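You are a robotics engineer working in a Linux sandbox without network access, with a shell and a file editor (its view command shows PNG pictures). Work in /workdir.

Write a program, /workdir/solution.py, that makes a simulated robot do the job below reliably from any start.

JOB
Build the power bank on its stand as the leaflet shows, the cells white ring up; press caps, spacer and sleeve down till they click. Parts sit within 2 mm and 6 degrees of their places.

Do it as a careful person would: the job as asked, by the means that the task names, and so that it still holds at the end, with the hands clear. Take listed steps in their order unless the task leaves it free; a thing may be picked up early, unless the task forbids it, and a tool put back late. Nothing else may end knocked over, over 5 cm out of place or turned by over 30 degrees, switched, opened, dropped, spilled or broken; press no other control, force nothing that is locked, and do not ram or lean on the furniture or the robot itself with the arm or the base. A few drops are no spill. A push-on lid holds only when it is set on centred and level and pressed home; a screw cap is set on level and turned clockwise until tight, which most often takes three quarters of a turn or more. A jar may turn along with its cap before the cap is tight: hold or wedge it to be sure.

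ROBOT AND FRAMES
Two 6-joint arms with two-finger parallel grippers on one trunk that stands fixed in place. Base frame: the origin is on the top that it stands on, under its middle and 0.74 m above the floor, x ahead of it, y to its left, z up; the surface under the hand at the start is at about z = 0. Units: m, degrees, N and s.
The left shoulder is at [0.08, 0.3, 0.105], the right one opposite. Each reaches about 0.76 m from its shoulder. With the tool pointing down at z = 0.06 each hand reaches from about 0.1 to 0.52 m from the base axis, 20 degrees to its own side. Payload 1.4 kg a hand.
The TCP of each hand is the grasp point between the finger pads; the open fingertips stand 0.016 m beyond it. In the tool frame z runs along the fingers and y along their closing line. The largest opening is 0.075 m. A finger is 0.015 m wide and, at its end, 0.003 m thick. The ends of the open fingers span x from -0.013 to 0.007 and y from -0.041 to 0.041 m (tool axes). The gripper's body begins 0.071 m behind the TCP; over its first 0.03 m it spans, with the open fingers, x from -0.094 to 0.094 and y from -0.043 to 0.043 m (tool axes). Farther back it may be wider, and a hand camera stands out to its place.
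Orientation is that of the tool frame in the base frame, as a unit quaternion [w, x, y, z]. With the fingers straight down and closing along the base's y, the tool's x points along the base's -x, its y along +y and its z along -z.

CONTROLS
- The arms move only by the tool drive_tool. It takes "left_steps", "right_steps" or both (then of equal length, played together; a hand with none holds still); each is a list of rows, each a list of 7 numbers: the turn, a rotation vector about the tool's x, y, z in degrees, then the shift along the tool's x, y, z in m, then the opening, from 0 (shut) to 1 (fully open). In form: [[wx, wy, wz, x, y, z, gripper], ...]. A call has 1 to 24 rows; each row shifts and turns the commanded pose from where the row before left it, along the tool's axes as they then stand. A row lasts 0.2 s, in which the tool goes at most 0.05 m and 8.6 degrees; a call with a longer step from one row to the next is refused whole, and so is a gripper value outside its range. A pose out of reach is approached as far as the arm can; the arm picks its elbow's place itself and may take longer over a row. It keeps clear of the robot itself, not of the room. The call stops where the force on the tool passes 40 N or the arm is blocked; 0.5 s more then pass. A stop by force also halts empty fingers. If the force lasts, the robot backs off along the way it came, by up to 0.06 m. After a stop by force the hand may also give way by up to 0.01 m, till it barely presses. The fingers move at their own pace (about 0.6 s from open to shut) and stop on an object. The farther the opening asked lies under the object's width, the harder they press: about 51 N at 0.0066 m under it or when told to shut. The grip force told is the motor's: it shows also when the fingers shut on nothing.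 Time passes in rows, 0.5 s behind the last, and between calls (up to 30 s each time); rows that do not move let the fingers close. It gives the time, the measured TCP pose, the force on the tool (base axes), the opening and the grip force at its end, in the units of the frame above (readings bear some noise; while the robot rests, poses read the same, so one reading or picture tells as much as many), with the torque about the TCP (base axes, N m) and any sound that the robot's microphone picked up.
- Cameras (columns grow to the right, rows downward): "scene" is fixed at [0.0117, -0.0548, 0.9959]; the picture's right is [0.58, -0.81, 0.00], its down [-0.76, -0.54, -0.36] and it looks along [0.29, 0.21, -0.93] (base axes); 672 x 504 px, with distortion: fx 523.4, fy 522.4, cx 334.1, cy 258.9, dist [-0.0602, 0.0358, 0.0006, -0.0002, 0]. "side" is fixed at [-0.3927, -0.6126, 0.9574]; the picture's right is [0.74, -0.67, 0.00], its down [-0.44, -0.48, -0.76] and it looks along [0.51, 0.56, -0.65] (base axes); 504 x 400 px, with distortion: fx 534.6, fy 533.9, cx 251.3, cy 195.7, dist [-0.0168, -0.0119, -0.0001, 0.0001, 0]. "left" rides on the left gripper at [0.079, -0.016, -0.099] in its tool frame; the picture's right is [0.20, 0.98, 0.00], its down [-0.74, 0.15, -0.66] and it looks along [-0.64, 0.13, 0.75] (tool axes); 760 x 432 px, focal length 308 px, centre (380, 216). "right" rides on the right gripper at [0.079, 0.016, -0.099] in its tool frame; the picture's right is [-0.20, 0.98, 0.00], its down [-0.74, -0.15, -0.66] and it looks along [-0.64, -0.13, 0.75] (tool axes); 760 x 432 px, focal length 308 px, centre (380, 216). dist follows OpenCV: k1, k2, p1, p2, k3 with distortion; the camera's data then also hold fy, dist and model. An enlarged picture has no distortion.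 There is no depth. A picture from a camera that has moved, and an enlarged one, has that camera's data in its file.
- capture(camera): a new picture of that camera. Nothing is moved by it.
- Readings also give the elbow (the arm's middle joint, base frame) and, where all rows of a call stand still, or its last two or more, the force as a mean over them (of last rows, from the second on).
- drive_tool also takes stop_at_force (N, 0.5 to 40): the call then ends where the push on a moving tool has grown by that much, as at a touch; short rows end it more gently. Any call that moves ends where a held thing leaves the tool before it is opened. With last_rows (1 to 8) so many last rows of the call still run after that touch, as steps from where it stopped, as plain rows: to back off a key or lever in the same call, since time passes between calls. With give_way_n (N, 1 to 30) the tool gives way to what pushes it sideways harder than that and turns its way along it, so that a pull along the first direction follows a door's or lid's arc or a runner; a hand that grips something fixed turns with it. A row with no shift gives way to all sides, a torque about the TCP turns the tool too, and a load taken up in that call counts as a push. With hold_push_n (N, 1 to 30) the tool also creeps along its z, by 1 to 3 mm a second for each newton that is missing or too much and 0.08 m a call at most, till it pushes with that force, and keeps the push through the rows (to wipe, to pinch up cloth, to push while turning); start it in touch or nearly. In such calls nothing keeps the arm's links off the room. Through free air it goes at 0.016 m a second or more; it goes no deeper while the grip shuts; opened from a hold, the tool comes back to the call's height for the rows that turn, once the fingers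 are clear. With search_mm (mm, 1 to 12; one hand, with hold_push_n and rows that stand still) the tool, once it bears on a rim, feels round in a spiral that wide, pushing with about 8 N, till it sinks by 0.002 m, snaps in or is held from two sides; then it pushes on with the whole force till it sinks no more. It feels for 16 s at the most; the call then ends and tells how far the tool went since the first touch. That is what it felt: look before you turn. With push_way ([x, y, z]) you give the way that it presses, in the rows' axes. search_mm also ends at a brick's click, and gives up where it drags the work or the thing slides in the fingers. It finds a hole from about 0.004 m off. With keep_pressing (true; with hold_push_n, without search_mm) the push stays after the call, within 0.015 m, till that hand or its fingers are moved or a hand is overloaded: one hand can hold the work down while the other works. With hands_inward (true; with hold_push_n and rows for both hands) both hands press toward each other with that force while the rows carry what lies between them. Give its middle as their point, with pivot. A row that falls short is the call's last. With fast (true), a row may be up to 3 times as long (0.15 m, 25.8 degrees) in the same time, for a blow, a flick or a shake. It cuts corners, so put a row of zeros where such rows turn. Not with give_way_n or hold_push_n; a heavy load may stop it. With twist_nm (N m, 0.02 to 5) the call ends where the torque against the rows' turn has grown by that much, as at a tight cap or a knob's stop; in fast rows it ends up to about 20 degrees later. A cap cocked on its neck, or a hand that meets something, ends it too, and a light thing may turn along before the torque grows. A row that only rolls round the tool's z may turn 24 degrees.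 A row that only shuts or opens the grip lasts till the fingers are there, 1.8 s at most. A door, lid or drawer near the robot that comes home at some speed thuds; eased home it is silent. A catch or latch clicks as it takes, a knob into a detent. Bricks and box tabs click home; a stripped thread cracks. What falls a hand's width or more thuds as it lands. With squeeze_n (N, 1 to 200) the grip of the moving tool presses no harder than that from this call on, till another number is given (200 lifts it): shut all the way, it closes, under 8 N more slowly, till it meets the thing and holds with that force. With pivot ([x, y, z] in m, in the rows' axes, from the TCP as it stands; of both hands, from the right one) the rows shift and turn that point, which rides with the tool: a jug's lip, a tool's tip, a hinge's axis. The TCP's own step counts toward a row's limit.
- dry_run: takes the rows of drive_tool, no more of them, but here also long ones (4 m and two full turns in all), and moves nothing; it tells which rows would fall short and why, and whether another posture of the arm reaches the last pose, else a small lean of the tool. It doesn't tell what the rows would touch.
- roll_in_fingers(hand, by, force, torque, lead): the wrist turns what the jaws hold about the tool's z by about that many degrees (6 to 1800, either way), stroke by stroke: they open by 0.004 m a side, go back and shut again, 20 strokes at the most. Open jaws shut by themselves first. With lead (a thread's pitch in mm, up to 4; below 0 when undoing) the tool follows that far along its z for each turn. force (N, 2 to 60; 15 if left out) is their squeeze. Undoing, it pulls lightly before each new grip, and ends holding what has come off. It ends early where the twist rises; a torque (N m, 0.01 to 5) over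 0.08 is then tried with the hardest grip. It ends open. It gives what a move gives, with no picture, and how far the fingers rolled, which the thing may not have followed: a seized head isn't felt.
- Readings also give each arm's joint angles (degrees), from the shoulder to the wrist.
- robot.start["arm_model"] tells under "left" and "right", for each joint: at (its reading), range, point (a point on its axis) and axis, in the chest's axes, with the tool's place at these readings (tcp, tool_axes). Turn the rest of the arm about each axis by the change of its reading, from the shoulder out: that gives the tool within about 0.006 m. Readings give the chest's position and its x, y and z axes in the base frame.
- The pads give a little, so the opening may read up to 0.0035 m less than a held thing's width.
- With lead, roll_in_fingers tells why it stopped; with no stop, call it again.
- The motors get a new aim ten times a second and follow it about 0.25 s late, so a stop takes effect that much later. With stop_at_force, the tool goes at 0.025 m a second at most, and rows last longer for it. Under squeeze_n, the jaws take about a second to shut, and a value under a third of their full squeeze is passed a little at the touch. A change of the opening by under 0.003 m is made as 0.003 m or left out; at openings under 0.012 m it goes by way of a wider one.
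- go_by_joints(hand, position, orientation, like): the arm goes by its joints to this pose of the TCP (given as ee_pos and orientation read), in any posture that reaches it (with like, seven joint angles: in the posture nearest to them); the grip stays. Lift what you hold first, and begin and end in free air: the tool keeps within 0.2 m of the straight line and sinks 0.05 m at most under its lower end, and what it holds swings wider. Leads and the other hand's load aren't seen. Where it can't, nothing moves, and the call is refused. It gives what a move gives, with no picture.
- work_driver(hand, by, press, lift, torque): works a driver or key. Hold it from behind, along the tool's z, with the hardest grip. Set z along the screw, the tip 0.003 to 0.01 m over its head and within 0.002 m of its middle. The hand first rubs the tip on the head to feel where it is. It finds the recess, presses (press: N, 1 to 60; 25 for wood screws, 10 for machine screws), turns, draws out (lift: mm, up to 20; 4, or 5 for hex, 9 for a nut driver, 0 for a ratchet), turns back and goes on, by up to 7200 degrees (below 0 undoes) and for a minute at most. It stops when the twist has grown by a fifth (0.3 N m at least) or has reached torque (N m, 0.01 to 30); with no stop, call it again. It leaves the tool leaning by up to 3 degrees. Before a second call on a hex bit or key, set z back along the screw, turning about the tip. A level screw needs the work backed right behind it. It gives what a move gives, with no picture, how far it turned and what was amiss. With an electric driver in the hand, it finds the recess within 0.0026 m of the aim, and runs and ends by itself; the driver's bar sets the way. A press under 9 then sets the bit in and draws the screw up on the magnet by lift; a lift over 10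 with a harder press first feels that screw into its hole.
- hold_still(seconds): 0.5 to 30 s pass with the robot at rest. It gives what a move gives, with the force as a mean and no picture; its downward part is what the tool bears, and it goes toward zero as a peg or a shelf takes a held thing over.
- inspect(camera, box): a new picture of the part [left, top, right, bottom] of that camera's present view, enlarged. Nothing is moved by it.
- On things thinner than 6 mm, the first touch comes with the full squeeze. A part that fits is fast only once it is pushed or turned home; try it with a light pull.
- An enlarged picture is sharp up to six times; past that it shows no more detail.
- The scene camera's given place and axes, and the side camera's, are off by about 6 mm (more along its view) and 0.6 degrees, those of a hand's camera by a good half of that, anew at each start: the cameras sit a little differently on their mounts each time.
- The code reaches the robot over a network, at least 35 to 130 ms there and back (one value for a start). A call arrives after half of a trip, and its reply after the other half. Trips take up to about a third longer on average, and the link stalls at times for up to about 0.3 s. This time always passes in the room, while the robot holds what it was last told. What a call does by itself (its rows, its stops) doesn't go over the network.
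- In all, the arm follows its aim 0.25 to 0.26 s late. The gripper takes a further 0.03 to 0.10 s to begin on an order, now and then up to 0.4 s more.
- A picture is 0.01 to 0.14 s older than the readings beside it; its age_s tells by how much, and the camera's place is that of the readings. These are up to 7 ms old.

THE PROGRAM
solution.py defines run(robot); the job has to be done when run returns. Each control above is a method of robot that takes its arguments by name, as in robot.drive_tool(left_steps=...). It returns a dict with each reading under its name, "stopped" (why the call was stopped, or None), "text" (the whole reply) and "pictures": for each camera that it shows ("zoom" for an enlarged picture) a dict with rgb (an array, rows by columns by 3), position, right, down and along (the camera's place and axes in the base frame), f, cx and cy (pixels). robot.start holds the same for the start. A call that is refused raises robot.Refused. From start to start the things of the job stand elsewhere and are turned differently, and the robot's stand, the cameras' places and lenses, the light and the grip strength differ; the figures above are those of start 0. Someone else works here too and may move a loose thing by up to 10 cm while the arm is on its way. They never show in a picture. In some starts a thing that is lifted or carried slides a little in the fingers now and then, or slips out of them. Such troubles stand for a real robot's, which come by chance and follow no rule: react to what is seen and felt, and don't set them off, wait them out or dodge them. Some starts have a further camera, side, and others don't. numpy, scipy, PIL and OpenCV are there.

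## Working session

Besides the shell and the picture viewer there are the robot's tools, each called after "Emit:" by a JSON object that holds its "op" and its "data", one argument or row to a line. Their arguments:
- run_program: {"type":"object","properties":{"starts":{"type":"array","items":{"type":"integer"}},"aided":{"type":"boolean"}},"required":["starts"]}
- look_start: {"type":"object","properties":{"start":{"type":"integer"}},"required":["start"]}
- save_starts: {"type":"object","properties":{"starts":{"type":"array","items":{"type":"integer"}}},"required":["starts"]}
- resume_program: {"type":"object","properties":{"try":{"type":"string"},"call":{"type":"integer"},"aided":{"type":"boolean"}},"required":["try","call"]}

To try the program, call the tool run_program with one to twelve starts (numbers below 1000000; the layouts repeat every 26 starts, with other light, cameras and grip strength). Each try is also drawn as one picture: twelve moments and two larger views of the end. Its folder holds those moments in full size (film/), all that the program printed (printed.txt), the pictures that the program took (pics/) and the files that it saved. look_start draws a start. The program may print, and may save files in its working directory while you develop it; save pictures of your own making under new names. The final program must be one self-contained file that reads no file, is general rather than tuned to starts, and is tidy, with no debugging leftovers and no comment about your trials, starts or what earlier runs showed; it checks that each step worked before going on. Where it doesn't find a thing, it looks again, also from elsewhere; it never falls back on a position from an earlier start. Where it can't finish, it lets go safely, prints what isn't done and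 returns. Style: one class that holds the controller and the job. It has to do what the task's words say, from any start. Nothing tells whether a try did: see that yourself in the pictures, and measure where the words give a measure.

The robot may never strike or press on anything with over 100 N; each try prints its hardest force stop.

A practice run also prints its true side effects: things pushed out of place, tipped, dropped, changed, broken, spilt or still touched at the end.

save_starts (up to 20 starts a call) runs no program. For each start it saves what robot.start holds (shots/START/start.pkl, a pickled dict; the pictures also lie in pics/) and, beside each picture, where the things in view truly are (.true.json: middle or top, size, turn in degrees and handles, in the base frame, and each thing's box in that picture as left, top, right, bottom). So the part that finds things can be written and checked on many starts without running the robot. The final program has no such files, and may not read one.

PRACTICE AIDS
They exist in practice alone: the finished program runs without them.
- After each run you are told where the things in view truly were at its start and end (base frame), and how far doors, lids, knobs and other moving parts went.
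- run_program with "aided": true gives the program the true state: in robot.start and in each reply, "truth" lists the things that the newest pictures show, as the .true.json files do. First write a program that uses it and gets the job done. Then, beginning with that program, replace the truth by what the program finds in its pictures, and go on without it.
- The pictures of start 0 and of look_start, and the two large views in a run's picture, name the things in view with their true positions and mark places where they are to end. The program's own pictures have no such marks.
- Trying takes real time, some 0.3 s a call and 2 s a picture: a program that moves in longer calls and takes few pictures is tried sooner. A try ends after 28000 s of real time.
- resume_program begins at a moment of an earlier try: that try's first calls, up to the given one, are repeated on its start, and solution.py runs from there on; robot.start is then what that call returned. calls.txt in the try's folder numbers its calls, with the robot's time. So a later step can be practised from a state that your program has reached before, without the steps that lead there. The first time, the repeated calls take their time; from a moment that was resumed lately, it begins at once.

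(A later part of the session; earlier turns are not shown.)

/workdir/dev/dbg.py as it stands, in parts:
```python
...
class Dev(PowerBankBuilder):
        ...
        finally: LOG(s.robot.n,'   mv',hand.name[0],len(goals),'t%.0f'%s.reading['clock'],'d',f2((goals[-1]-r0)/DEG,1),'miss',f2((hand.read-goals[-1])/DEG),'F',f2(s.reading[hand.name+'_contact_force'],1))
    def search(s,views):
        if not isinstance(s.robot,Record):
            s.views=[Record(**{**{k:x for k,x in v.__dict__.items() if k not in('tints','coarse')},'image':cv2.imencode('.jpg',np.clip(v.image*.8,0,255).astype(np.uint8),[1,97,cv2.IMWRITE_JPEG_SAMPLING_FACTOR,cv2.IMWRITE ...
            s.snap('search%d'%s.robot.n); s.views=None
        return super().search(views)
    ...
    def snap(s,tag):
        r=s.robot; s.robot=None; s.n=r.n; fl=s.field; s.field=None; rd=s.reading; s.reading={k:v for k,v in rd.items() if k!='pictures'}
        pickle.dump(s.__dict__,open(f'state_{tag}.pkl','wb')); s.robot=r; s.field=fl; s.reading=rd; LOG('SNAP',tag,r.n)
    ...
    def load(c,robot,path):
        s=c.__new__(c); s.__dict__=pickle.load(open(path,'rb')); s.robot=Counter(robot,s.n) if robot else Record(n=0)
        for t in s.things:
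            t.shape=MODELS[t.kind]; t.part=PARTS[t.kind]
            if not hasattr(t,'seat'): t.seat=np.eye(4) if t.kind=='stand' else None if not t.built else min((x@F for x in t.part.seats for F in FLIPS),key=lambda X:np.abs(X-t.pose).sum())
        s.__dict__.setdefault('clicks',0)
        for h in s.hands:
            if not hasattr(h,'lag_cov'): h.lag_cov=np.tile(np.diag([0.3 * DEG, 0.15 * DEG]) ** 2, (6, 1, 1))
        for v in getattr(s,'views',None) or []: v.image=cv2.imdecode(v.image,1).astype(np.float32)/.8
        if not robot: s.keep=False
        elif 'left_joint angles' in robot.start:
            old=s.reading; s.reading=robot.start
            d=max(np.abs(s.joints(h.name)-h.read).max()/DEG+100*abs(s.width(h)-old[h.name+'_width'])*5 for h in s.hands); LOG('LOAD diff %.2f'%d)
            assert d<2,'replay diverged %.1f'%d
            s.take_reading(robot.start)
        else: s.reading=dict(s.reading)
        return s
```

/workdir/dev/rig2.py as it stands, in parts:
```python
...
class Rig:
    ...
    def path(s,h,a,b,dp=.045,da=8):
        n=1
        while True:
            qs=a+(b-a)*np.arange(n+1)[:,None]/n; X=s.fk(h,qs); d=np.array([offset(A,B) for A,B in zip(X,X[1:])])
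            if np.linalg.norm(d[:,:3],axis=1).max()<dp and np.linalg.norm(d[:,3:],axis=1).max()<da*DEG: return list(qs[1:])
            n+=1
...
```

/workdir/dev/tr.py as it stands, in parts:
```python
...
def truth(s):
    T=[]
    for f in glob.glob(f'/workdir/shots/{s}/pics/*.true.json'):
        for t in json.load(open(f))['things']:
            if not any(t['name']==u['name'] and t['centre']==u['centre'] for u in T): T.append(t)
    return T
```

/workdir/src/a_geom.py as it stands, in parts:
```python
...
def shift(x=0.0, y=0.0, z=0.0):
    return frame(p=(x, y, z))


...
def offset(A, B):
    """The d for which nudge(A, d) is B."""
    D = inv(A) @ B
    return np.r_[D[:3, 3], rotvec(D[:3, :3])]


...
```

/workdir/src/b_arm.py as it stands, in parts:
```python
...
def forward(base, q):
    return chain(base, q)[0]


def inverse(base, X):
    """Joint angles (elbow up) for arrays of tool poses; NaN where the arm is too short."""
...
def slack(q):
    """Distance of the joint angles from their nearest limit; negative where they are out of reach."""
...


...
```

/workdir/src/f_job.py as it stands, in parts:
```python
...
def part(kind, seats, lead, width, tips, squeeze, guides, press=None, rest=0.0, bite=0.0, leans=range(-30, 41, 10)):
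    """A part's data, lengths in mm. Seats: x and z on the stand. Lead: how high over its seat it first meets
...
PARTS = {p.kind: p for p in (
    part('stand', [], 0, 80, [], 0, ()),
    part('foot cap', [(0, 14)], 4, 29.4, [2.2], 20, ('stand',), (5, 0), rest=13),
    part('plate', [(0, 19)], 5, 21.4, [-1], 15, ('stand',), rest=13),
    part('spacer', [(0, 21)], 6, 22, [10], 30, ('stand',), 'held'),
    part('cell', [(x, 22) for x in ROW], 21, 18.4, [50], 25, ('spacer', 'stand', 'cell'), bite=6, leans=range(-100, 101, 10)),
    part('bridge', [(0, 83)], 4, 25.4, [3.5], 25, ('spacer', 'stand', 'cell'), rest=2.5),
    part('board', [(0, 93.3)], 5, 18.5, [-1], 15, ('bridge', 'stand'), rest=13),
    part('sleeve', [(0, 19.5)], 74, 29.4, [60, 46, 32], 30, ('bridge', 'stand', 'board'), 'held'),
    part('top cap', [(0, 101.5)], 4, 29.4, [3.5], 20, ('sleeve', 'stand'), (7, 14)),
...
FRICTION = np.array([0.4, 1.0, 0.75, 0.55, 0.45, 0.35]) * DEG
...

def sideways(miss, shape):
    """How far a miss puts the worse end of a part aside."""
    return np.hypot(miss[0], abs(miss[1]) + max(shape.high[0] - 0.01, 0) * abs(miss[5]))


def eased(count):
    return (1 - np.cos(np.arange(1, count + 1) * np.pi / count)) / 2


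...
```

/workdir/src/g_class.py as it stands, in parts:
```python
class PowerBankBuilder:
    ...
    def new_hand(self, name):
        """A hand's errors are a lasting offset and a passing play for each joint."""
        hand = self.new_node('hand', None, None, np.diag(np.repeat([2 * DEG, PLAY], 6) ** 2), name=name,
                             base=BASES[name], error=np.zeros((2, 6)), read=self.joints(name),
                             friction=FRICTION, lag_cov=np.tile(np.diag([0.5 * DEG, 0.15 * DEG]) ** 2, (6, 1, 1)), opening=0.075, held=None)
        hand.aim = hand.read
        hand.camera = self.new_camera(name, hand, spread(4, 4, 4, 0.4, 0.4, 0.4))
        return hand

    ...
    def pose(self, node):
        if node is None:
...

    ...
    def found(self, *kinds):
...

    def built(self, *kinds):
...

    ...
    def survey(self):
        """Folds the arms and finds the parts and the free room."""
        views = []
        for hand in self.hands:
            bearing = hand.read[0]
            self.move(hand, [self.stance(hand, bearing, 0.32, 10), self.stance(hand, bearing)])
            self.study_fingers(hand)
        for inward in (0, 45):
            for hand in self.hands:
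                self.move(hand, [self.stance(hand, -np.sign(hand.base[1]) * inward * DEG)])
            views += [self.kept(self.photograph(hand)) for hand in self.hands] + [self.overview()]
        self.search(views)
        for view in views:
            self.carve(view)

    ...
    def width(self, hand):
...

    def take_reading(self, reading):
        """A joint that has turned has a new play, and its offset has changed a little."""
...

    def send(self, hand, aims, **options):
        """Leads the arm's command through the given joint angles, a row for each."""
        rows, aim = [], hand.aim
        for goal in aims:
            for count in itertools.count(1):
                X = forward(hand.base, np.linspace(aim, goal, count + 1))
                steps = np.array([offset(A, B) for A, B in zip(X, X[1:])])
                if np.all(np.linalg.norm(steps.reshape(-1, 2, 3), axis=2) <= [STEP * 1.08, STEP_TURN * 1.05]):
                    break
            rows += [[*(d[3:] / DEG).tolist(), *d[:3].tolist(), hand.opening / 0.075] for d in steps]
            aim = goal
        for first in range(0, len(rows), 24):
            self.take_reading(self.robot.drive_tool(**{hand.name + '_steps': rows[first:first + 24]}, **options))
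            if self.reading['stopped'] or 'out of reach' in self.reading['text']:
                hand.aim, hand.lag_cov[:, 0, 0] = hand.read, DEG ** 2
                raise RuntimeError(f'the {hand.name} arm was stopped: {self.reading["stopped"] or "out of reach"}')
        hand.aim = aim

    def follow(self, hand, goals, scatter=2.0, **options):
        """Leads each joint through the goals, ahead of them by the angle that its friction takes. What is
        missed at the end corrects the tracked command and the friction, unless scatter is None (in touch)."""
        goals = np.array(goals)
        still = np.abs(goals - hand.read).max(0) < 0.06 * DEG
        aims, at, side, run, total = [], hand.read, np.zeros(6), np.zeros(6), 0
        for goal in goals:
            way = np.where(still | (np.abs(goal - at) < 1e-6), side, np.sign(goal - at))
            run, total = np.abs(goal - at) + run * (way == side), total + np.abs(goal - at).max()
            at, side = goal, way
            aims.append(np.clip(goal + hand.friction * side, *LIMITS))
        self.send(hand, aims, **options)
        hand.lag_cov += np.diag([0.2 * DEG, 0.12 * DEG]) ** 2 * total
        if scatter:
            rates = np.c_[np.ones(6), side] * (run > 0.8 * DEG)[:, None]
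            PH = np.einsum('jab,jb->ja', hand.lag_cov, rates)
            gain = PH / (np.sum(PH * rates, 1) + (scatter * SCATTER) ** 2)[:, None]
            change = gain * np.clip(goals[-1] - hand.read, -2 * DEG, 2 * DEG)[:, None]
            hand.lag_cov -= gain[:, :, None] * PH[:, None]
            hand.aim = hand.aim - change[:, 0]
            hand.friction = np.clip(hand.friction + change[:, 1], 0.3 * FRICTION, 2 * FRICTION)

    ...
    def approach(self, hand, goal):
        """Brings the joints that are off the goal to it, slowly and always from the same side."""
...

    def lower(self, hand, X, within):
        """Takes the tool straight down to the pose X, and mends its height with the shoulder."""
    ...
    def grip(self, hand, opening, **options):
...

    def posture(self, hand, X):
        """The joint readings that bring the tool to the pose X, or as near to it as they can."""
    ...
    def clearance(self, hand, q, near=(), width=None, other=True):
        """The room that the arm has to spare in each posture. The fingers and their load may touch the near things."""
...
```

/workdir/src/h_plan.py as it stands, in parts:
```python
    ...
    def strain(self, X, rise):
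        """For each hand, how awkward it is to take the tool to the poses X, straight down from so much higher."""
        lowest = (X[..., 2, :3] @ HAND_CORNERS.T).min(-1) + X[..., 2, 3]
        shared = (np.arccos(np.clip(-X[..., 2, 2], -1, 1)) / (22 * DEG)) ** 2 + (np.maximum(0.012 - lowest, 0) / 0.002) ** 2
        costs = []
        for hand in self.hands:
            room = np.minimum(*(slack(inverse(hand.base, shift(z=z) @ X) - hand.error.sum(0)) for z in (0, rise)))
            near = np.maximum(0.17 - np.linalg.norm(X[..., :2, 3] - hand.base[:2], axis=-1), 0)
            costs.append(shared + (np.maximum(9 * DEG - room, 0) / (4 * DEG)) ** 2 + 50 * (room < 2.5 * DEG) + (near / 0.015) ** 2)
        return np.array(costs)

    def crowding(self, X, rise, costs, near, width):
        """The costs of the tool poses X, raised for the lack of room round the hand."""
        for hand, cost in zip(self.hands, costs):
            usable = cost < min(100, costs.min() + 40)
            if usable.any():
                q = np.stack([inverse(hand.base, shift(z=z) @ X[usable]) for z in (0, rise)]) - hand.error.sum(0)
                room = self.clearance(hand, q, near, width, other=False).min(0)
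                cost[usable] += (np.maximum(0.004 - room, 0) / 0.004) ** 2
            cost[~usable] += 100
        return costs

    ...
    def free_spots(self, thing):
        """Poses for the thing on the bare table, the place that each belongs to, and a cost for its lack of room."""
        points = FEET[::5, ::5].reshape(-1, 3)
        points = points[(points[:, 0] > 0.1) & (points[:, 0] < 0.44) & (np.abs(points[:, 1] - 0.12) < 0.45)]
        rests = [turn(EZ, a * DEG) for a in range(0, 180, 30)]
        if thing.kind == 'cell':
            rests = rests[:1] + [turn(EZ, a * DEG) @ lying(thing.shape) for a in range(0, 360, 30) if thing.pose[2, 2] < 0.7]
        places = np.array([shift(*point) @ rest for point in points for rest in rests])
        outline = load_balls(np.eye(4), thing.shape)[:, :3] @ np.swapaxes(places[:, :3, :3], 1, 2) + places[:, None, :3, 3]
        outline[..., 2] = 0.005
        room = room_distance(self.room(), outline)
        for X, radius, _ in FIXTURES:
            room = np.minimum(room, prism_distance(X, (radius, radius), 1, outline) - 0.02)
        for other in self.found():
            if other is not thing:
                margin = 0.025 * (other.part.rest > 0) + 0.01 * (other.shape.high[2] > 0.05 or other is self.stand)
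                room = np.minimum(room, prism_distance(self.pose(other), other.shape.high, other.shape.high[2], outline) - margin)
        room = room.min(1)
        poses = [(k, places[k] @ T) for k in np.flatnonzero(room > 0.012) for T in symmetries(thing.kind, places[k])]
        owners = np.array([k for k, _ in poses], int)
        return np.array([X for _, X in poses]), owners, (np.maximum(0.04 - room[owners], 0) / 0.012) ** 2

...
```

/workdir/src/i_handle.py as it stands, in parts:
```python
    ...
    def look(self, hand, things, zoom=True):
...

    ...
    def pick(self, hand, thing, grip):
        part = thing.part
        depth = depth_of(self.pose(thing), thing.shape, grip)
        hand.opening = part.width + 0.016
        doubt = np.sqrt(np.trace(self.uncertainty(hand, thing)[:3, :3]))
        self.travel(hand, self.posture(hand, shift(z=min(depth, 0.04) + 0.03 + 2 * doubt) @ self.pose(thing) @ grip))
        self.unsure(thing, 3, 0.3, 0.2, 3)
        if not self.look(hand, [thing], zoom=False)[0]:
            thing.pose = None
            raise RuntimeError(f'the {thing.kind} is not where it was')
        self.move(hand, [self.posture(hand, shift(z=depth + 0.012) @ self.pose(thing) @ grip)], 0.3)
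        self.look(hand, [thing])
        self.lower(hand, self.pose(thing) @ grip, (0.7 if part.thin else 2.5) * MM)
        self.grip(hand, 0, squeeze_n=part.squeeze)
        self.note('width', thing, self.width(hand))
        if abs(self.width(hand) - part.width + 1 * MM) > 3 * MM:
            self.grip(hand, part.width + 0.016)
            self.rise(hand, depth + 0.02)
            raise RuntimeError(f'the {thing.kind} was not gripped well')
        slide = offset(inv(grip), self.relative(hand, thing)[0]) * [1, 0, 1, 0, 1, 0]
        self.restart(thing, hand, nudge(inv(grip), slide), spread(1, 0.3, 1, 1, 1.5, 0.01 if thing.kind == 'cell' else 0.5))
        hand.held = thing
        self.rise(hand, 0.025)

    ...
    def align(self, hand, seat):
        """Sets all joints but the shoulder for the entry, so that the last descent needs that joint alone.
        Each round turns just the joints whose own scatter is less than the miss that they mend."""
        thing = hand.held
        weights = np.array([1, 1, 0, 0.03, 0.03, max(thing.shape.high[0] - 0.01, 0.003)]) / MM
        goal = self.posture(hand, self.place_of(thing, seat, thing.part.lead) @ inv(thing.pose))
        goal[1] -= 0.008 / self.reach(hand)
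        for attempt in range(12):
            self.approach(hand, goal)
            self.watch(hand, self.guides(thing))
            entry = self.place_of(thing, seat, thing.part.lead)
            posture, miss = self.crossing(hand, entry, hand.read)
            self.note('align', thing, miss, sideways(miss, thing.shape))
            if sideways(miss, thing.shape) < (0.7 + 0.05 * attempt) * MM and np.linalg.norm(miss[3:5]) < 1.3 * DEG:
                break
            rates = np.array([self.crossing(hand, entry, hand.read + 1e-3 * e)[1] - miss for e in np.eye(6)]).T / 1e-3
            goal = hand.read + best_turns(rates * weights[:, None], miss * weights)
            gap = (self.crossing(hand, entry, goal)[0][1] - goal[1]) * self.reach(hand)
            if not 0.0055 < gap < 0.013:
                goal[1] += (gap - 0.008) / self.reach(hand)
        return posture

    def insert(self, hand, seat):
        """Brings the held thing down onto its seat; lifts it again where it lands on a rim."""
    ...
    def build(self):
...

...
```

View /workdir/v/a.png

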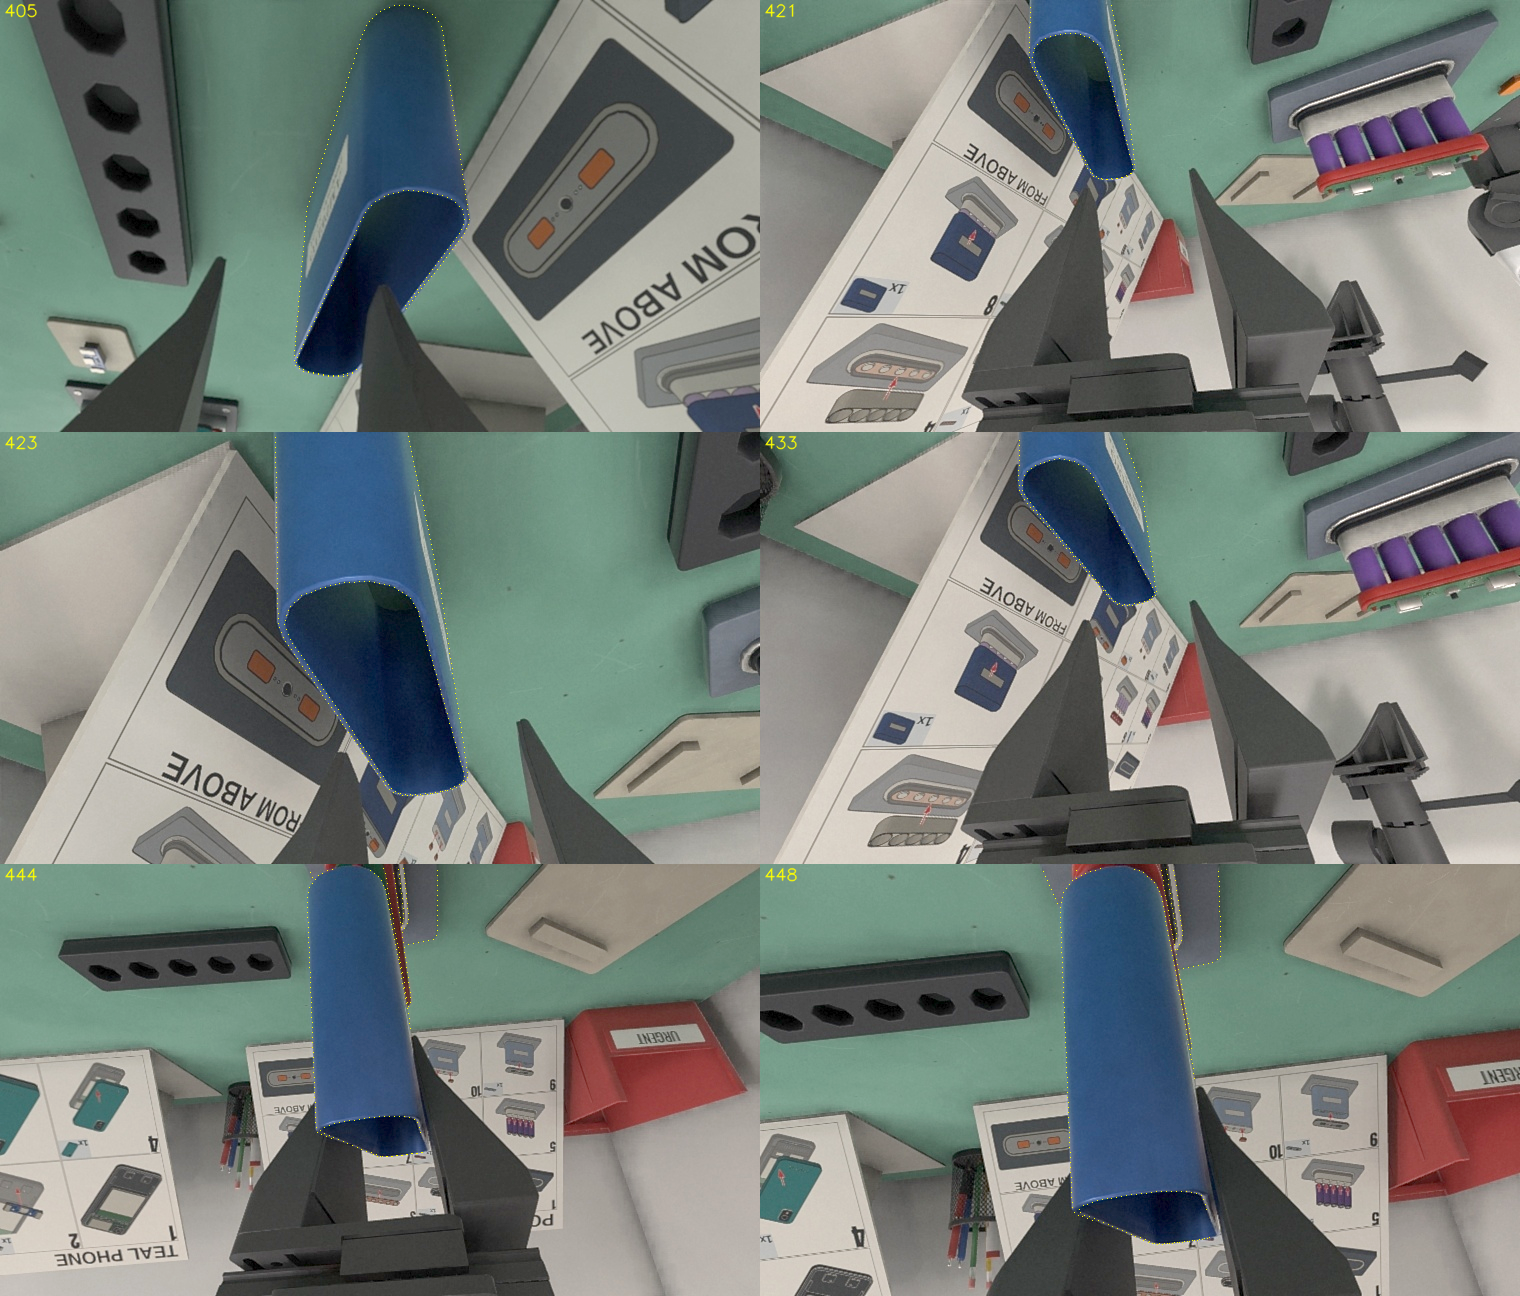

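```bash
cd /workdir && python3 - <<'E'
s=open('src/g_class.py').read()
s=s.replace("friction=FRICTION, lag_cov=","sag=np.zeros(6), friction=FRICTION, lag_cov=")
s=s.replace("aims.append(np.clip(goal + hand.friction * side, *LIMITS))","aims.append(np.clip(goal + hand.sag + hand.friction * side, *LIMITS))")
s=s.replace("            hand.aim = hand.aim - change[:, 0]\n","            hand.sag = hand.sag + change[:, 0]\n")
s=s.replace("hand.aim, hand.lag_cov[:, 0, 0] = hand.read, DEG ** 2","hand.aim = hand.read")
s=s.replace('''        for hand in self.hands:
            bearing = hand.read[0]
''','''        for hand in self.hands:
            bearing = hand.read[0]
            self.anchor(hand)
''')
s=s.replace('''    def send(self''','''    def anchor(self, hand):
        """Makes the present pose the commanded one, from which all rows are counted."""
        aim = hand.read
        X = forward(hand.base, aim)
        self.take_reading(self.robot.go_by_joints(hand=hand.name, position=X[:3, 3].tolist(),
                                                  orientation=np.roll(Rotation.from_matrix(X[:3, :3]).as_quat(), 1).tolist(),
                                                  like=list(self.reading[hand.name + '_joint angles'])))
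        hand.aim = aim

    def send(self''')
open('src/g_class.py','w').write(s)
s=open('src/f_job.py').read()
s=s.replace("[(0, 83)], 4,","[(0, 79.5)], 7.5,").replace("[(0, 93.3)], 5,","[(0, 89.8)], 4.7,").replace("[(0, 19.5)], 74,","[(0, 19)], 71,")
s=s.replace('''def sideways(miss, shape):
    """How far a miss puts the worse end of a part aside."""
    return np.hypot(miss[0], abs(miss[1]) + max(shape.high[0] - 0.01, 0) * abs(miss[5]))
''','''def lever(shape):
    """How far from its middle a part's fit is felt."""
    return min(1.8 * (shape.high[0] - shape.high[1]), 0.048)


def sideways(miss, shape):
    """How far a miss puts the worse end of a part aside."""
    return np.hypot(miss[0], abs(miss[1]) + lever(shape) * abs(miss[5]))
''')
open('src/f_job.py','w').write(s)
s=open('src/i_handle.py').read()
s=s.replace("max(thing.shape.high[0] - 0.01, 0.003)","lever(thing.shape)")
s=s.replace('''        hand.opening = part.width + 0.016
        doubt''','''        widths = np.minimum(part.width + np.array([0.03, 0.024, 0.019, 0.014]), 0.075)
        q = np.array([self.posture(hand, shift(z=z) @ self.pose(thing) @ grip) for z in (0, 0.015, 0.03)])
        near = [thing] + self.built() * (thing.parent is self.stand)
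        hand.opening = max(widths, key=lambda w: min(self.clearance(hand, q, near, w, other=False).min(), 0.005) + 0.05 * w)
        doubt''')
s=s.replace('''        self.look(hand, [thing])
        self.lower(hand, self.pose(thing) @ grip, (0.7''','''        self.look(hand, [thing])
        for _ in range(3):
            above = shift(z=depth + 0.012) @ self.pose(thing) @ grip
            if abs(offset(above, self.pose(hand))[1]) < 0.2 * (hand.opening - part.width):
                break
            self.approach(hand, self.posture(hand, above))
        self.lower(hand, self.pose(thing) @ grip, (0.7''')
s=s.replace("            self.grip(hand, part.width + 0.016)\n","            self.grip(hand, self.width(hand) + 0.012)\n")
open('src/i_handle.py','w').write(s)
s=open('src/h_plan.py').read()
s=s.replace('''            room = np.minimum(*(slack(inverse(hand.base, shift(z=z) @ X) - hand.error.sum(0)) for z in (0, rise)))
            near = np.maximum(0.17 - np.linalg.norm(X[..., :2, 3] - hand.base[:2], axis=-1), 0)
            costs.append(shared + (np.maximum(9 * DEG - room, 0) / (4 * DEG)) ** 2 + 50 * (room < 2.5 * DEG) + (near / 0.015) ** 2)
''','''            q = np.array([inverse(hand.base, shift(z=z) @ X) for z in (0, rise)]) - hand.error.sum(0)
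            room, elbow = slack(q).min(0), np.nan_to_num(q[..., 2]).min(0)
            radius = np.linalg.norm(X[..., :2, 3] - hand.base[:2], axis=-1)
            costs.append(shared + 50 * (room < 2.5 * DEG) + excess(9 * DEG - room, 4 * DEG) + excess(-35 * DEG - elbow, 10 * DEG)
                         + excess(0.17 - radius, 0.015) + excess(radius - 0.33, 0.12))
''').replace("(np.maximum(0.012 - lowest, 0) / 0.002) ** 2","excess(0.012 - lowest, 0.002)").replace("(np.maximum(0.004 - room, 0) / 0.004) ** 2","excess(0.004 - room, 0.004)").replace("(np.maximum(0.04 - room[owners], 0) / 0.012) ** 2","excess(0.04 - room[owners], 0.012)")
open('src/h_plan.py','w').write(s)
s=open('src/f_job.py').read()
s=s.replace('''def eased''','''def excess(amount, scale):
    return (np.maximum(amount, 0) / scale) ** 2


def eased''')
open('src/f_job.py','w').write(s)
s=open('dev/dbg.py').read()
s=s.replace('''    def search(s,views):''','''    def send(s,hand,aims,**o):
        r0,a0=hand.read,hand.aim
        try: super().send(hand,aims,**o)
        finally:
            if s.keep:
                with open('moves.pkl','ab') as f: pickle.dump(dict(n=s.robot.n,hand=hand.name,r0=r0,a0=a0,aims=np.array(aims),r1=hand.read,held=hand.held and hand.held.kind,F=s.reading[hand.name+'_contact_force'],T=s.reading[hand.name+'_torque'],who=[sys._getframe(k).f_code.co_name for k in (1,2,3,4)],stop=s.reading['stopped'],sag=hand.sag,fr=hand.friction,t=s.reading['clock']),f)
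    def search(s,views):''')
s=s.replace("            if not hasattr(h,'lag_cov')","            h.__dict__.setdefault('sag',np.zeros(6))\n            if not hasattr(h,'lag_cov')")
open('dev/dbg.py','w').write(s)
E
cat > solution.py <<'E'
import sys; sys.path.insert(0,'/workdir/dev')
from steps import *
def run(robot):
    b=Dev(robot); b.survey(); b.snap('survey')
    if b.pose(b.found('sleeve')[0])[2,2]<.5:
        for k in ('sleeve','top cap','dust cap'): del PARTS[k]
    try: b.build()
    except RuntimeError as e: print(e)
E
python3 - <<'E'
import sys; sys.path.insert(0,'/workdir/dev')
from lib import *
for s in range(26):
    T=truth(s); st=[t for t in T if 'stand' in t['name']][0]; sl=[t for t in T if 'sleeve' in t['name']]
    print(s,st['centre'][:2],st['yaw'],'|',*[(t['centre'][:2],t['yaw'],'UP' if t['foot_top_z'][1]>.05 else '') for t in sl])
E
```

```text
0 [0.276, 0.114] -171.0 | ([0.455, -0.024], -94.0, 'UP')
1 [0.281, 0.144] 89.0 | ([0.17, -0.16], 4.0, '')
2 [0.301, 0.261] -92.0 | ([0.438, 0.111], 113.0, '')
3 [0.344, 0.017] 171.0 | ([0.421, -0.2], -84.0, 'UP')
4 [0.28, 0.231] -18.0 | ([0.439, 0.014], -88.0, '')
5 [0.318, 0.335] -91.0 | ([0.474, 0.081], 163.0, '')
6 [0.152, 0.047] -100.0 | ([0.448, -0.114], 77.0, '')
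7 [0.318, 0.161] -81.0 | ([0.456, 0.192], -101.0, 'UP')
8 [0.333, 0.049] -94.0 | ([0.193, -0.277], 87.0, '')
9 [0.172, 0.127] -121.0 | ([0.428, 0.021], 91.0, '')
10 [0.262, 0.122] -85.0 | ([0.464, -0.068], -90.0, 'UP')
11 [0.307, 0.039] -77.0 | ([0.474, -0.193], -30.0, '')
12 [0.3, 0.054] -86.0 | ([0.468, -0.231], -60.0, '')
13 [0.32, 0.365] -83.0 | ([0.421, 0.042], 88.0, '')
14 [0.387, 0.164] 84.0 | ([0.409, -0.179], -156.0, '')
15 [0.336, 0.365] -88.0 | ([0.446, 0.042], -91.0, '')
16 [0.304, 0.161] 86.0 | ([0.466, -0.094], -67.0, '')
17 [0.316, 0.056] -85.0 | ([0.428, -0.094], -85.0, '')
18 [0.363, 0.243] -59.0 | ([0.443, 0.024], 87.0, '')
19 [0.241, 0.49] -103.0 | ([0.378, 0.251], -94.0, 'UP')
20 [0.294, 0.167] -86.0 | ([0.142, 0.038], 151.0, '')
21 [0.232, 0.281] 172.0 | ([0.424, 0.026], -83.0, 'UP')
22 [0.206, 0.341] 94.0 | ([0.348, 0.381], -90.0, '')
23 [0.315, 0.148] 98.0 | ([0.42, -0.038], -90.0, 'UP')
24 [0.404, 0.04] 24.0 | ([0.441, -0.136], -93.0, 'UP')
25 [0.264, 0.1] -90.0 | ([0.186, -0.119], 176.0, '')
```

Emit:
{"op": "run_program", "data": {
  "starts": [3,7,10,21],
  "aided": true
}}

```text
start 3: the program ran to its end; ended at 130 s after 94 calls; force stops 0; side effects: bank stand is still touched; bank foot is still touched; picture: runs/029_start3/film.png
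truly, at the start (base frame, m): steel assembly stand middle [0.344, 0.017, 0.009], turned 171.0 degrees; copper contact plate middle [0.31, 0.269, 0.015], turned -64.0 degrees; purple round cell middle [0.209, -0.342, 0.033], turned 149.0 degrees; purple round cell middle [0.22, -0.251, 0.033], turned -8.0 degrees; purple round cell middle [0.238, -0.086, 0.033], turned 64.0 degrees; purple round cell middle [0.517, -0.208, 0.033], turned 88.0 degrees; purple round cell middle [0.46, -0.06, 0.033], turned 162.0 degrees; red cell bridge middle [0.254, 0.128, 0.008], turned 10.0 degrees; green charger board middle [0.41, 0.319, 0.018], turned -64.0 degrees; black foot cap middle [0.259, 0.244, 0.018], turned -64.0 degrees; white cell spacer middle [0.114, 0.006, 0.011], turned 109.0 degrees; blue metal sleeve middle [0.421, -0.2, 0.043], turned -84.0 degrees; grey top cap middle [0.128, -0.16, 0.004], turned -98.0 degrees; orange dust cap middle [0.408, -0.288, 0.005], turned 164.0 degrees; orange dust cap middle [0.235, 0.036, 0.005], turned -135.0 degrees; long parts board middle [0.335, 0.282, 0.007], turned -64.0 degrees
truly, at the end (base frame, m): steel assembly stand middle [0.344, 0.017, 0.009], turned 171.0 degrees; copper contact plate middle [0.31, 0.269, 0.015], turned -64.0 degrees; purple round cell middle [0.209, -0.342, 0.033], turned 149.0 degrees; purple round cell middle [0.22, -0.251, 0.033], turned -8.0 degrees; purple round cell middle [0.238, -0.086, 0.033], turned 64.0 degrees; purple round cell middle [0.517, -0.208, 0.033], turned 88.0 degrees; purple round cell middle [0.46, -0.06, 0.033], turned 162.0 degrees; red cell bridge middle [0.254, 0.128, 0.008], turned 10.0 degrees; green charger board middle [0.41, 0.319, 0.018], turned -64.0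 degrees; black foot cap middle [0.368, 0.018, 0.025], turned -11.0 degrees; white cell spacer middle [0.114, 0.006, 0.011], turned 109.0 degrees; blue metal sleeve middle [0.421, -0.2, 0.043], turned -84.0 degrees; grey top cap middle [0.128, -0.16, 0.004], turned -98.0 degrees; orange dust cap middle [0.408, -0.288, 0.005], turned 164.0 degrees; orange dust cap middle [0.235, 0.036, 0.005], turned -135.0 degrees; black cell holder middle [0.354, -0.145, 0.008], turned -90.0 degrees
foot cap: the foot cap sits badly in the fingers
foot cap: the foot cap sits badly in the fingers
foot cap: the foot cap sits badly in the fingers
foot cap: the foot cap sits badly in the fingers
foot cap: the foot cap sits badly in the fingers
foot cap: the foot cap sits badly in the fingers
foot cap: the foot cap sits badly in the fingers
foot cap: the foot cap sits badly in the fingers
the foot cap could not be fitted

start 7: the program ran to its end; ended at 248 s after 167 calls; force stops 0; side effects: bank foot is still touched; picture: runs/029_start7/film.png
truly, at the start (base frame, m): steel assembly stand middle [0.318, 0.161, 0.009], turned -81.0 degrees; copper contact plate middle [0.313, 0.38, 0.015], turned -100.0 degrees; purple round cell middle [0.403, 0.179, 0.033], turned 179.0 degrees; purple round cell middle [0.423, -0.139, 0.033], turned -53.0 degrees; purple round cell middle [0.296, 0.011, 0.033], turned -2.0 degrees; purple round cell middle [0.207, 0.113, 0.033], turned -73.0 degrees; purple round cell middle [0.188, 0.162, 0.033], turned 14.0 degrees; red cell bridge middle [0.368, 0.37, 0.013], turned -100.0 degrees; green charger board middle [0.423, 0.36, 0.018], turned -100.0 degrees; black foot cap middle [0.258, 0.389, 0.018], turned -100.0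 degrees; white cell spacer middle [0.195, -0.037, 0.011], turned -93.0 degrees; blue metal sleeve middle [0.456, 0.192, 0.043], turned -101.0 degrees; grey top cap middle [0.149, -0.167, 0.004], turned -111.0 degrees; orange dust cap middle [0.25, -0.141, 0.005], turned -69.0 degrees; orange dust cap middle [0.099, 0.118, 0.005], turned -65.0 degrees; long parts board middle [0.341, 0.375, 0.007], turned -100.0 degrees
truly, at the end (base frame, m): steel assembly stand middle [0.318, 0.161, 0.009], turned -81.0 degrees; copper contact plate middle [0.313, 0.38, 0.015], turned -100.0 degrees; purple round cell middle [0.403, 0.179, 0.033], turned 179.0 degrees; purple round cell middle [0.423, -0.139, 0.033], turned -53.0 degrees; purple round cell middle [0.296, 0.011, 0.033], turned -2.0 degrees; purple round cell middle [0.207, 0.113, 0.033], turned -73.0 degrees; purple round cell middle [0.188, 0.162, 0.033], turned 14.0 degrees; red cell bridge middle [0.368, 0.37, 0.013], turned -100.0 degrees; green charger board middle [0.423, 0.36, 0.018], turned -100.0 degrees; black foot cap middle [0.322, 0.157, 0.035], turned 98.0 degrees; white cell spacer middle [0.195, -0.037, 0.011], turned -93.0 degrees; blue metal sleeve middle [0.456, 0.192, 0.043], turned -101.0 degrees; grey top cap middle [0.149, -0.167, 0.004], turned -111.0 degrees; orange dust cap middle [0.25, -0.141, 0.005], turned -69.0 degrees; orange dust cap middle [0.099, 0.118, 0.005], turned -65.0 degrees; black cell holder middle [0.354, -0.045, 0.008], turned -90.0 degrees
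foot cap: the foot cap sits badly in the fingers
foot cap: the foot cap sits badly in the fingers
foot cap: the foot cap does not go in
foot cap: the foot cap sits badly in the fingers
foot cap: the foot cap sits badly in the fingers
foot cap: the foot cap sits badly in the fingers
foot cap: the foot cap sits badly in the fingers
foot cap: the foot cap sits badly in the fingers
the foot cap could not be fitted

start 10: the program ran to its end; ended at 145 s after 97 calls; force stops 0; side effects: bank stand is still touched; bank foot is still touched; picture: runs/029_start10/film.png
truly, at the start (base frame, m): steel assembly stand middle [0.262, 0.122, 0.009], turned -85.0 degrees; copper contact plate middle [0.302, 0.368, 0.015], turned -53.0 degrees; purple round cell middle [0.118, 0.03, 0.033], turned -153.0 degrees; purple round cell middle [0.18, 0.074, 0.033], turned -110.0 degrees; purple round cell middle [0.182, 0.208, 0.033], turned 80.0 degrees; purple round cell middle [0.174, -0.012, 0.033], turned -126.0 degrees; purple round cell middle [0.453, 0.039, 0.033], turned -120.0 degrees; red cell bridge middle [0.405, 0.158, 0.008], turned 144.0 degrees; green charger board middle [0.392, 0.434, 0.018], turned -53.0 degrees; black foot cap middle [0.257, 0.334, 0.018], turned -53.0 degrees; white cell spacer middle [0.113, -0.132, 0.011], turned 118.0 degrees; blue metal sleeve middle [0.464, -0.068, 0.043], turned -90.0 degrees; grey top cap middle [0.224, -0.12, 0.004], turned 56.0 degrees; orange dust cap middle [0.231, -0.035, 0.005], turned -17.0 degrees; orange dust cap middle [0.411, -0.184, 0.005], turned -3.0 degrees; teal phone back middle [0.324, -0.39, 0.031], turned -90.0 degrees
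truly, at the end (base frame, m): steel assembly stand middle [0.262, 0.122, 0.009], turned -85.0 degrees; copper contact plate middle [0.302, 0.368, 0.015], turned -53.0 degrees; purple round cell middle [0.118, 0.03, 0.033], turned -153.0 degrees; purple round cell middle [0.18, 0.074, 0.033], turned -110.0 degrees; purple round cell middle [0.182, 0.208, 0.033], turned 80.0 degrees; purple round cell middle [0.174, -0.012, 0.033], turned -126.0 degrees; purple round cell middle [0.453, 0.039, 0.033], turned -120.0 degrees; red cell bridge middle [0.405, 0.158, 0.008], turned 144.0 degrees; green charger board middle [0.392, 0.434, 0.018], turned -53.0 degrees; black foot cap middle [0.274, 0.079, 0.024], turned 92.0 degrees; white cell spacer middle [0.113, -0.132, 0.011], turned 118.0 degrees; blue metal sleeve middle [0.464, -0.068, 0.043], turned -90.0 degrees; grey top cap middle [0.224, -0.12, 0.004], turned 56.0 degrees; orange dust cap middle [0.231, -0.035, 0.005], turned -17.0 degrees; orange dust cap middle [0.411, -0.184, 0.005], turned -3.0 degrees; black cell holder middle [0.354, -0.045, 0.008], turned -90.0 degrees
foot cap: the foot cap sits badly in the fingers
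foot cap: the foot cap sits badly in the fingers
foot cap: the foot cap sits badly in the fingers
foot cap: the foot cap sits badly in the fingers
foot cap: the foot cap sits badly in the fingers
foot cap: the foot cap sits badly in the fingers
foot cap: the foot cap sits badly in the fingers
foot cap: the foot cap sits badly in the fingers
the foot cap could not be fitted

start 21: the program ran to its end; ended at 87 s after 73 calls; force stops 0; side effects: bank foot is still touched; picture: runs/029_start21/film.png
truly, at the start (base frame, m): steel assembly stand middle [0.232, 0.281, 0.009], turned 172.0 degrees; copper contact plate middle [0.298, 0.466, 0.015], turned -100.0 degrees; purple round cell middle [0.054, 0.069, 0.033], turned 85.0 degrees; purple round cell middle [0.1, -0.079, 0.033], turned 6.0 degrees; purple round cell middle [0.367, 0.304, 0.033], turned 6.0 degrees; purple round cell middle [0.489, 0.0, 0.033], turned -167.0 degrees; purple round cell middle [0.422, 0.188, 0.033], turned -131.0 degrees; red cell bridge middle [0.427, 0.295, 0.008], turned 70.0 degrees; green charger board middle [0.408, 0.448, 0.018], turned -100.0 degrees; black foot cap middle [0.243, 0.476, 0.018], turned -100.0 degrees; white cell spacer middle [0.157, 0.092, 0.011], turned -6.0 degrees; blue metal sleeve middle [0.424, 0.026, 0.043], turned -83.0 degrees; grey top cap middle [0.44, 0.168, 0.004], turned 47.0 degrees; orange dust cap middle [0.18, 0.135, 0.005], turned 46.0 degrees; orange dust cap middle [0.241, -0.032, 0.005], turned -23.0 degrees; teal phone back middle [0.324, -0.29, 0.031], turned -90.0 degrees
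truly, at the end (base frame, m): steel assembly stand middle [0.232, 0.281, 0.009], turned 172.0 degrees; copper contact plate middle [0.298, 0.466, 0.015], turned -100.0 degrees; purple round cell middle [0.054, 0.069, 0.033], turned 85.0 degrees; purple round cell middle [0.1, -0.079, 0.033], turned 6.0 degrees; purple round cell middle [0.367, 0.304, 0.033], turned 6.0 degrees; purple round cell middle [0.489, 0.0, 0.033], turned -167.0 degrees; purple round cell middle [0.422, 0.188, 0.033], turned -131.0 degrees; red cell bridge middle [0.427, 0.295, 0.008], turned 70.0 degrees; green charger board middle [0.408, 0.448, 0.018], turned -100.0 degrees; black foot cap middle [0.238, 0.286, 0.039], turned 171.0 degrees; white cell spacer middle [0.157, 0.092, 0.011], turned -6.0 degrees; blue metal sleeve middle [0.424, 0.026, 0.043], turned -83.0 degrees; grey top cap middle [0.44, 0.168, 0.004], turned 47.0 degrees; orange dust cap middle [0.18, 0.135, 0.005], turned 46.0 degrees; orange dust cap middle [0.241, -0.032, 0.005], turned -23.0 degrees; long parts board middle [0.326, 0.462, 0.007], turned -100.0 degrees
foot cap: the left arm was stopped: out of reach
foot cap: the left arm was stopped: out of reach
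foot cap: the foot cap sits badly in the fingers
foot cap: the foot cap sits badly in the fingers
foot cap: the foot cap sits badly in the fingers
foot cap: the foot cap sits badly in the fingers
foot cap: the foot cap sits badly in the fingers
foot cap: the foot cap sits badly in the fingers
the foot cap could not be fitted
```

```bash
cd /workdir && sed -n '/SNAP survey/,$p' runs/029_start10/log.txt | cut -c1-150 | head -42; sed -n '/SNAP survey/,$p' runs/029_start21/log.txt | cut -c1-250 | head -12; grep -h "observe foot" runs/029_start{3,7}/log.txt | cut -c1-50 | head -24 | paste - - -
```

```text
SNAP survey 36
36 PLAN foot cap [258 333 13] left lean 0 z 18 cost 0.0 seat 0/-1
36 route right 0.0 [45 -9 13 -60 -8 13 -60 -8 13]
37    mv r 23 t38 d [-105.2 0.4 0.0 0.0 -0.5 0.8] miss [-0.30 0.58 0.66 0.26 -0.90 0.60] F [-1.2 1.5 -1.7]
37 route left 0.0 [-45 -8 12 21 -18 42 21 -18 42]
39    mv l 35 t46 d [66.5 -10.2 30.0 -16.5 1.5 -102.1] miss [0.07 0.16 -0.19 0.16 -0.06 0.80] F [1.5 1.7 0.7]
40 observe foot cap left f307 OK m1.00 s1.00 [-0.5 2.1 0.6 0.1 -0.1 0.2]
41    mv l 4 t48 d [-0.4 0.6 4.6 -5.1 0.1 -1.3] miss [0.08 0.93 -0.18 0.42 -0.01 0.08] F [-0.4 1.6 0.8]
42 observe foot cap left f526 OK m1.00 s1.00 [-0.8 1.5 -0.2 0.1 -0.3 -0.2]
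43    mv l 7 t50 d [-0.5 0.7 3.8 -5.4 0.1 -0.4] miss [0.53 1.01 -0.24 0.13 -0.10 0.31] F [0.8 1.4 0.9]
43 lowered [-1.55 0.32 2.13 -0.98 -0.15 -0.22]
44    mv l 13 t54 d [0.0 -0.7 0.0 0.0 0.0 0.0] miss [0.00 0.59 0.10 -0.10 0.00 -0.10] F [-0.3 0.3 -0.2]
44 lowered [-1.56 0.26 2.24 -0.88 -0.13 -0.32]
45    mv l 13 t57 d [0.0 -0.7 0.0 0.0 0.0 0.0] miss [0.00 0.02 0.00 -0.10 0.00 0.00] F [-0.4 -0.8 -0.1]
45 lowered [-1.22 -1.02 0.11 -0.11 0.08 -0.32]
46 width foot cap 28.60
47    mv l 6 t61 d [-0.0 -1.9 -4.6 6.6 0.0 -0.0] miss [0.00 -0.08 0.44 -0.26 0.00 0.00] F [0.4 0.4 -2.1]
47 route left 0.0 [21 -19 40 -48 7 9 -48 9 20]
50    mv l 62 t76 d [-69.2 27.3 -25.9 -1.7 0.3 143.2] miss [-0.09 -0.13 0.21 0.50 -0.10 -0.36] F [0.0 0.4 0.5]
51 observe foot cap left f307 OK m0.89 s0.77 [-3.8 -0.1 1.0 0.3 -2.1 -0.5]
51 observe stand left f307 OK m0.91 s0.35 [-0.4 0.9 1.0 0.0 -0.0 -0.1]
52    mv l 14 t79 d [-1.1 2.2 0.8 -3.6 1.2 -1.2] miss [0.25 0.02 0.18 -0.26 -0.30 0.35] F [0.8 -0.4 1.1]
53 observe foot cap left f421 NO m0.46 s0.77 [0.0 -0.2 0.2 0.1 -0.0 -0.2]
53 observe foot cap left f421 OK m0.81 s0.86 [-6.6 -2.3 7.9 1.4 2.4 0.4]
53 observe stand left f421 OK m0.95 s0.33 [0.3 -1.3 0.4 0.2 0.1 0.2]
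53 align foot cap [-8.10 -3.97 -0.00 1.46 3.09 -0.04] 9.04
54    mv l 14 t83 d [1.2 0.0 0.0 -1.8 -2.8 1.4] miss [-0.05 0.00 0.00 0.26 -0.14 0.05] F [-0.5 0.6 -0.2]
55 observe foot cap left f421 NO m0.56 s0.86 [-0.1 -0.4 0.4 0.1 0.4 0.2]
55 observe foot cap left f421 NO m0.47 s0.84 [6.0 -1.1 1.9 0.2 7.6 0.7]
55 TROUBLE the foot cap sits badly in the fingers
55 route left 0.0 [-48 12 21 -48 13 17 -48 13 17]
56    mv l 2 t84 d [0.1 1.9 -4.3 5.6 -0.1 -0.1] miss [0.11 -0.14 0.09 -0.35 -0.09 -0.04] F [-1.8 1.9 -0.8]
57 observe foot cap left f307 NO m0.68 s0.83 [8.4 -1.0 -4.4 1.0 2.6 0.4]
57 observe foot cap left f307 OK m0.63 s0.84 [6.7 -0.5 -0.1 0.7 6.1 0.5]
57 observe stand left f307 OK m0.81 s0.40 [-0.5 -0.2 0.5 -0.1 0.2 0.2]
58    mv l 16 t88 d [3.4 -5.0 8.3 -8.5 -4.5 3.6] miss [-0.07 -0.09 -0.61 -0.57 -0.10 -0.39] F [-0.1 -2.1 4.0]
59 observe foot cap left f421 NO m0.48 s0.84 [0.0 0.3 0.2 -0.6 0.3 -0.2]
59 observe foot cap left f421 OK m0.69 s0.79 [1.1 2.0 -6.9 0.9 -1.7 -0.6]
59 observe stand left f421 OK m0.79 s0.42 [1.4 -0.2 -0.4 0.3 0.0 0.1]
59 align foot cap [8.67 5.70 0.00 3.57 -3.00 0.06] 10.41
60    mv l 14 t92 d [0.7 1.6 -2.3 4.6 -0.7 0.7] miss [0.13 -0.08 0.46 0.10 0.30 0.22] F [-0.6 0.8 0.6]
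61 observe foot cap left f426 OK m0.78 s0.84 [-1.0 0.0 0.9 0.1 0.2 -0.2]
SNAP survey 36
36 PLAN foot cap [247 475 13] left lean 0 z 18 cost 0.0 seat 0/-1
36 route right 0.0 [44 -8 13 -60 -8 13 -60 -8 13]
37    mv r 22 t36 d [-104.4 0.0 -0.3 0.0 -0.1 0.1] miss [-0.30 0.98 -1.54 -0.24 -0.80 -0.30] F [2.5 -0.4 1.3]
37 route left 0.0 [-45 -9 13 50 6 20 50 6 20]
39    mv l 27 t42 d [95.4 15.0 7.2 -18.4 -0.8 -32.8] miss [-0.23 0.27 0.02 -0.25 0.02 0.52] F [0.7 0.1 0.3]
40 observe foot cap left f307 OK m1.00 s1.00 [-1.3 -1.7 2.0 -0.2 -0.2 0.2]
41    mv l 4 t44 d [-0.1 0.5 4.0 -4.8 -0.0 -1.1] miss [-0.16 0.72 -0.49 0.48 0.02 0.31] F [-0.8 1.0 0.4]
42 observe foot cap left f543 OK m1.00 s1.00 [-1.0 -1.4 1.0 0.0 -0.1 -0.3]
43    mv l 7 t46 d [-0.2 0.7 3.5 -4.8 -0.0 -0.3] miss [-0.11 0.29 0.12 0.14 0.02 -0.05] F [-0.4 -0.2 -0.1]
43 lowered [1.73 0.27 1.21 -0.28 0.42 0.09]
44    mv l 13 t49 d [0.0 -0.3 0.0 0.0 0.0 0.0] miss [0.00 -0.00 0.00 0.00 0.00 0.00] F [-0.3 -0.4 1.0]
36 observe foot cap kept f307 OK m1.00 s0.97 [-0.4	36 observe foot cap kept f307 OK m1.00 s0.87 [0.2 	36 observe foot cap kept f307 NO None
36 observe foot cap scene f1580 NO m0.01 s1.00 [0.	39 observe foot cap left f307 OK m1.00 s1.00 [-0.7	41 observe foot cap left f485 OK m1.00 s1.00 [-0.5
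46 observe foot cap left f307 NO m0.65 s0.83 [-3.7	46 observe foot cap left f307 OK m0.79 s0.75 [-7.5	48 observe foot cap left f421 NO m0.61 s0.76 [0.0 
48 observe foot cap left f421 OK m0.73 s0.86 [6.1 	50 observe foot cap left f421 NO m0.70 s0.86 [-0.4	50 observe foot cap left f421 OK m0.90 s0.86 [-2.9
52 observe foot cap left f421 NO m0.65 s0.86 [0.0 	52 observe foot cap left f421 OK m0.82 s0.74 [-4.6	54 observe foot cap left f421 NO m0.53 s0.74 [0.2 
54 observe foot cap left f421 NO m0.56 s0.79 [7.4 	56 observe foot cap left f307 NO m0.64 s0.77 [2.1 	56 observe foot cap left f307 OK m0.72 s0.86 [8.1 
58 observe foot cap left f421 NO m0.57 s0.86 [0.1 	58 observe foot cap left f421 OK m0.68 s0.80 [-6.5	60 observe foot cap left f421 NO m0.62 s0.72 [-0.2
60 observe foot cap left f421 NO m0.54 s0.79 [6.9 	62 observe foot cap left f307 NO m0.73 s0.85 [7.2 	62 observe foot cap left f307 NO m0.47 s0.70 [-5.9
```

```bash
cd /workdir && python3 dev/show.py 029_start10 42,51,53,55 "cols=2,gamma=.55"; grep -m2 -B3 -A1 "out of reach" runs/029_start21/log.txt | cut -c1-330
```

```text
59 observe stand left f423 OK m0.75 s0.45 [-0.8 0.1 -0.1 0.2 0.0 0.0]
59 align foot cap [0.56 -1.67 -0.00 -1.25 3.86 0.08] 1.82
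60    mv l 14 t79 d [-0.5 -2.7 2.9 -2.4 1.1 -0.3] miss [-1.22 -0.95 -1.20 -1.59 -0.52 -1.46] F [1.1 -0.7 2.3]
60 TROUBLE the left arm was stopped: out of reach
60 route left 0.0 [-7 -18 48 -6 -16 45 -6 -16 45]
61    mv l 3 t80 d [1.2 1.9 -2.7 7.4 0.6 1.4] miss [0.45 -0.03 2.21 -2.91 0.71 0.26] F [-1.2 -1.1 -0.6]
61 TROUBLE the left arm was stopped: out of reach
61 route left 0.0 [-6 -16 48 -6 -16 45 -6 -16 45]
```

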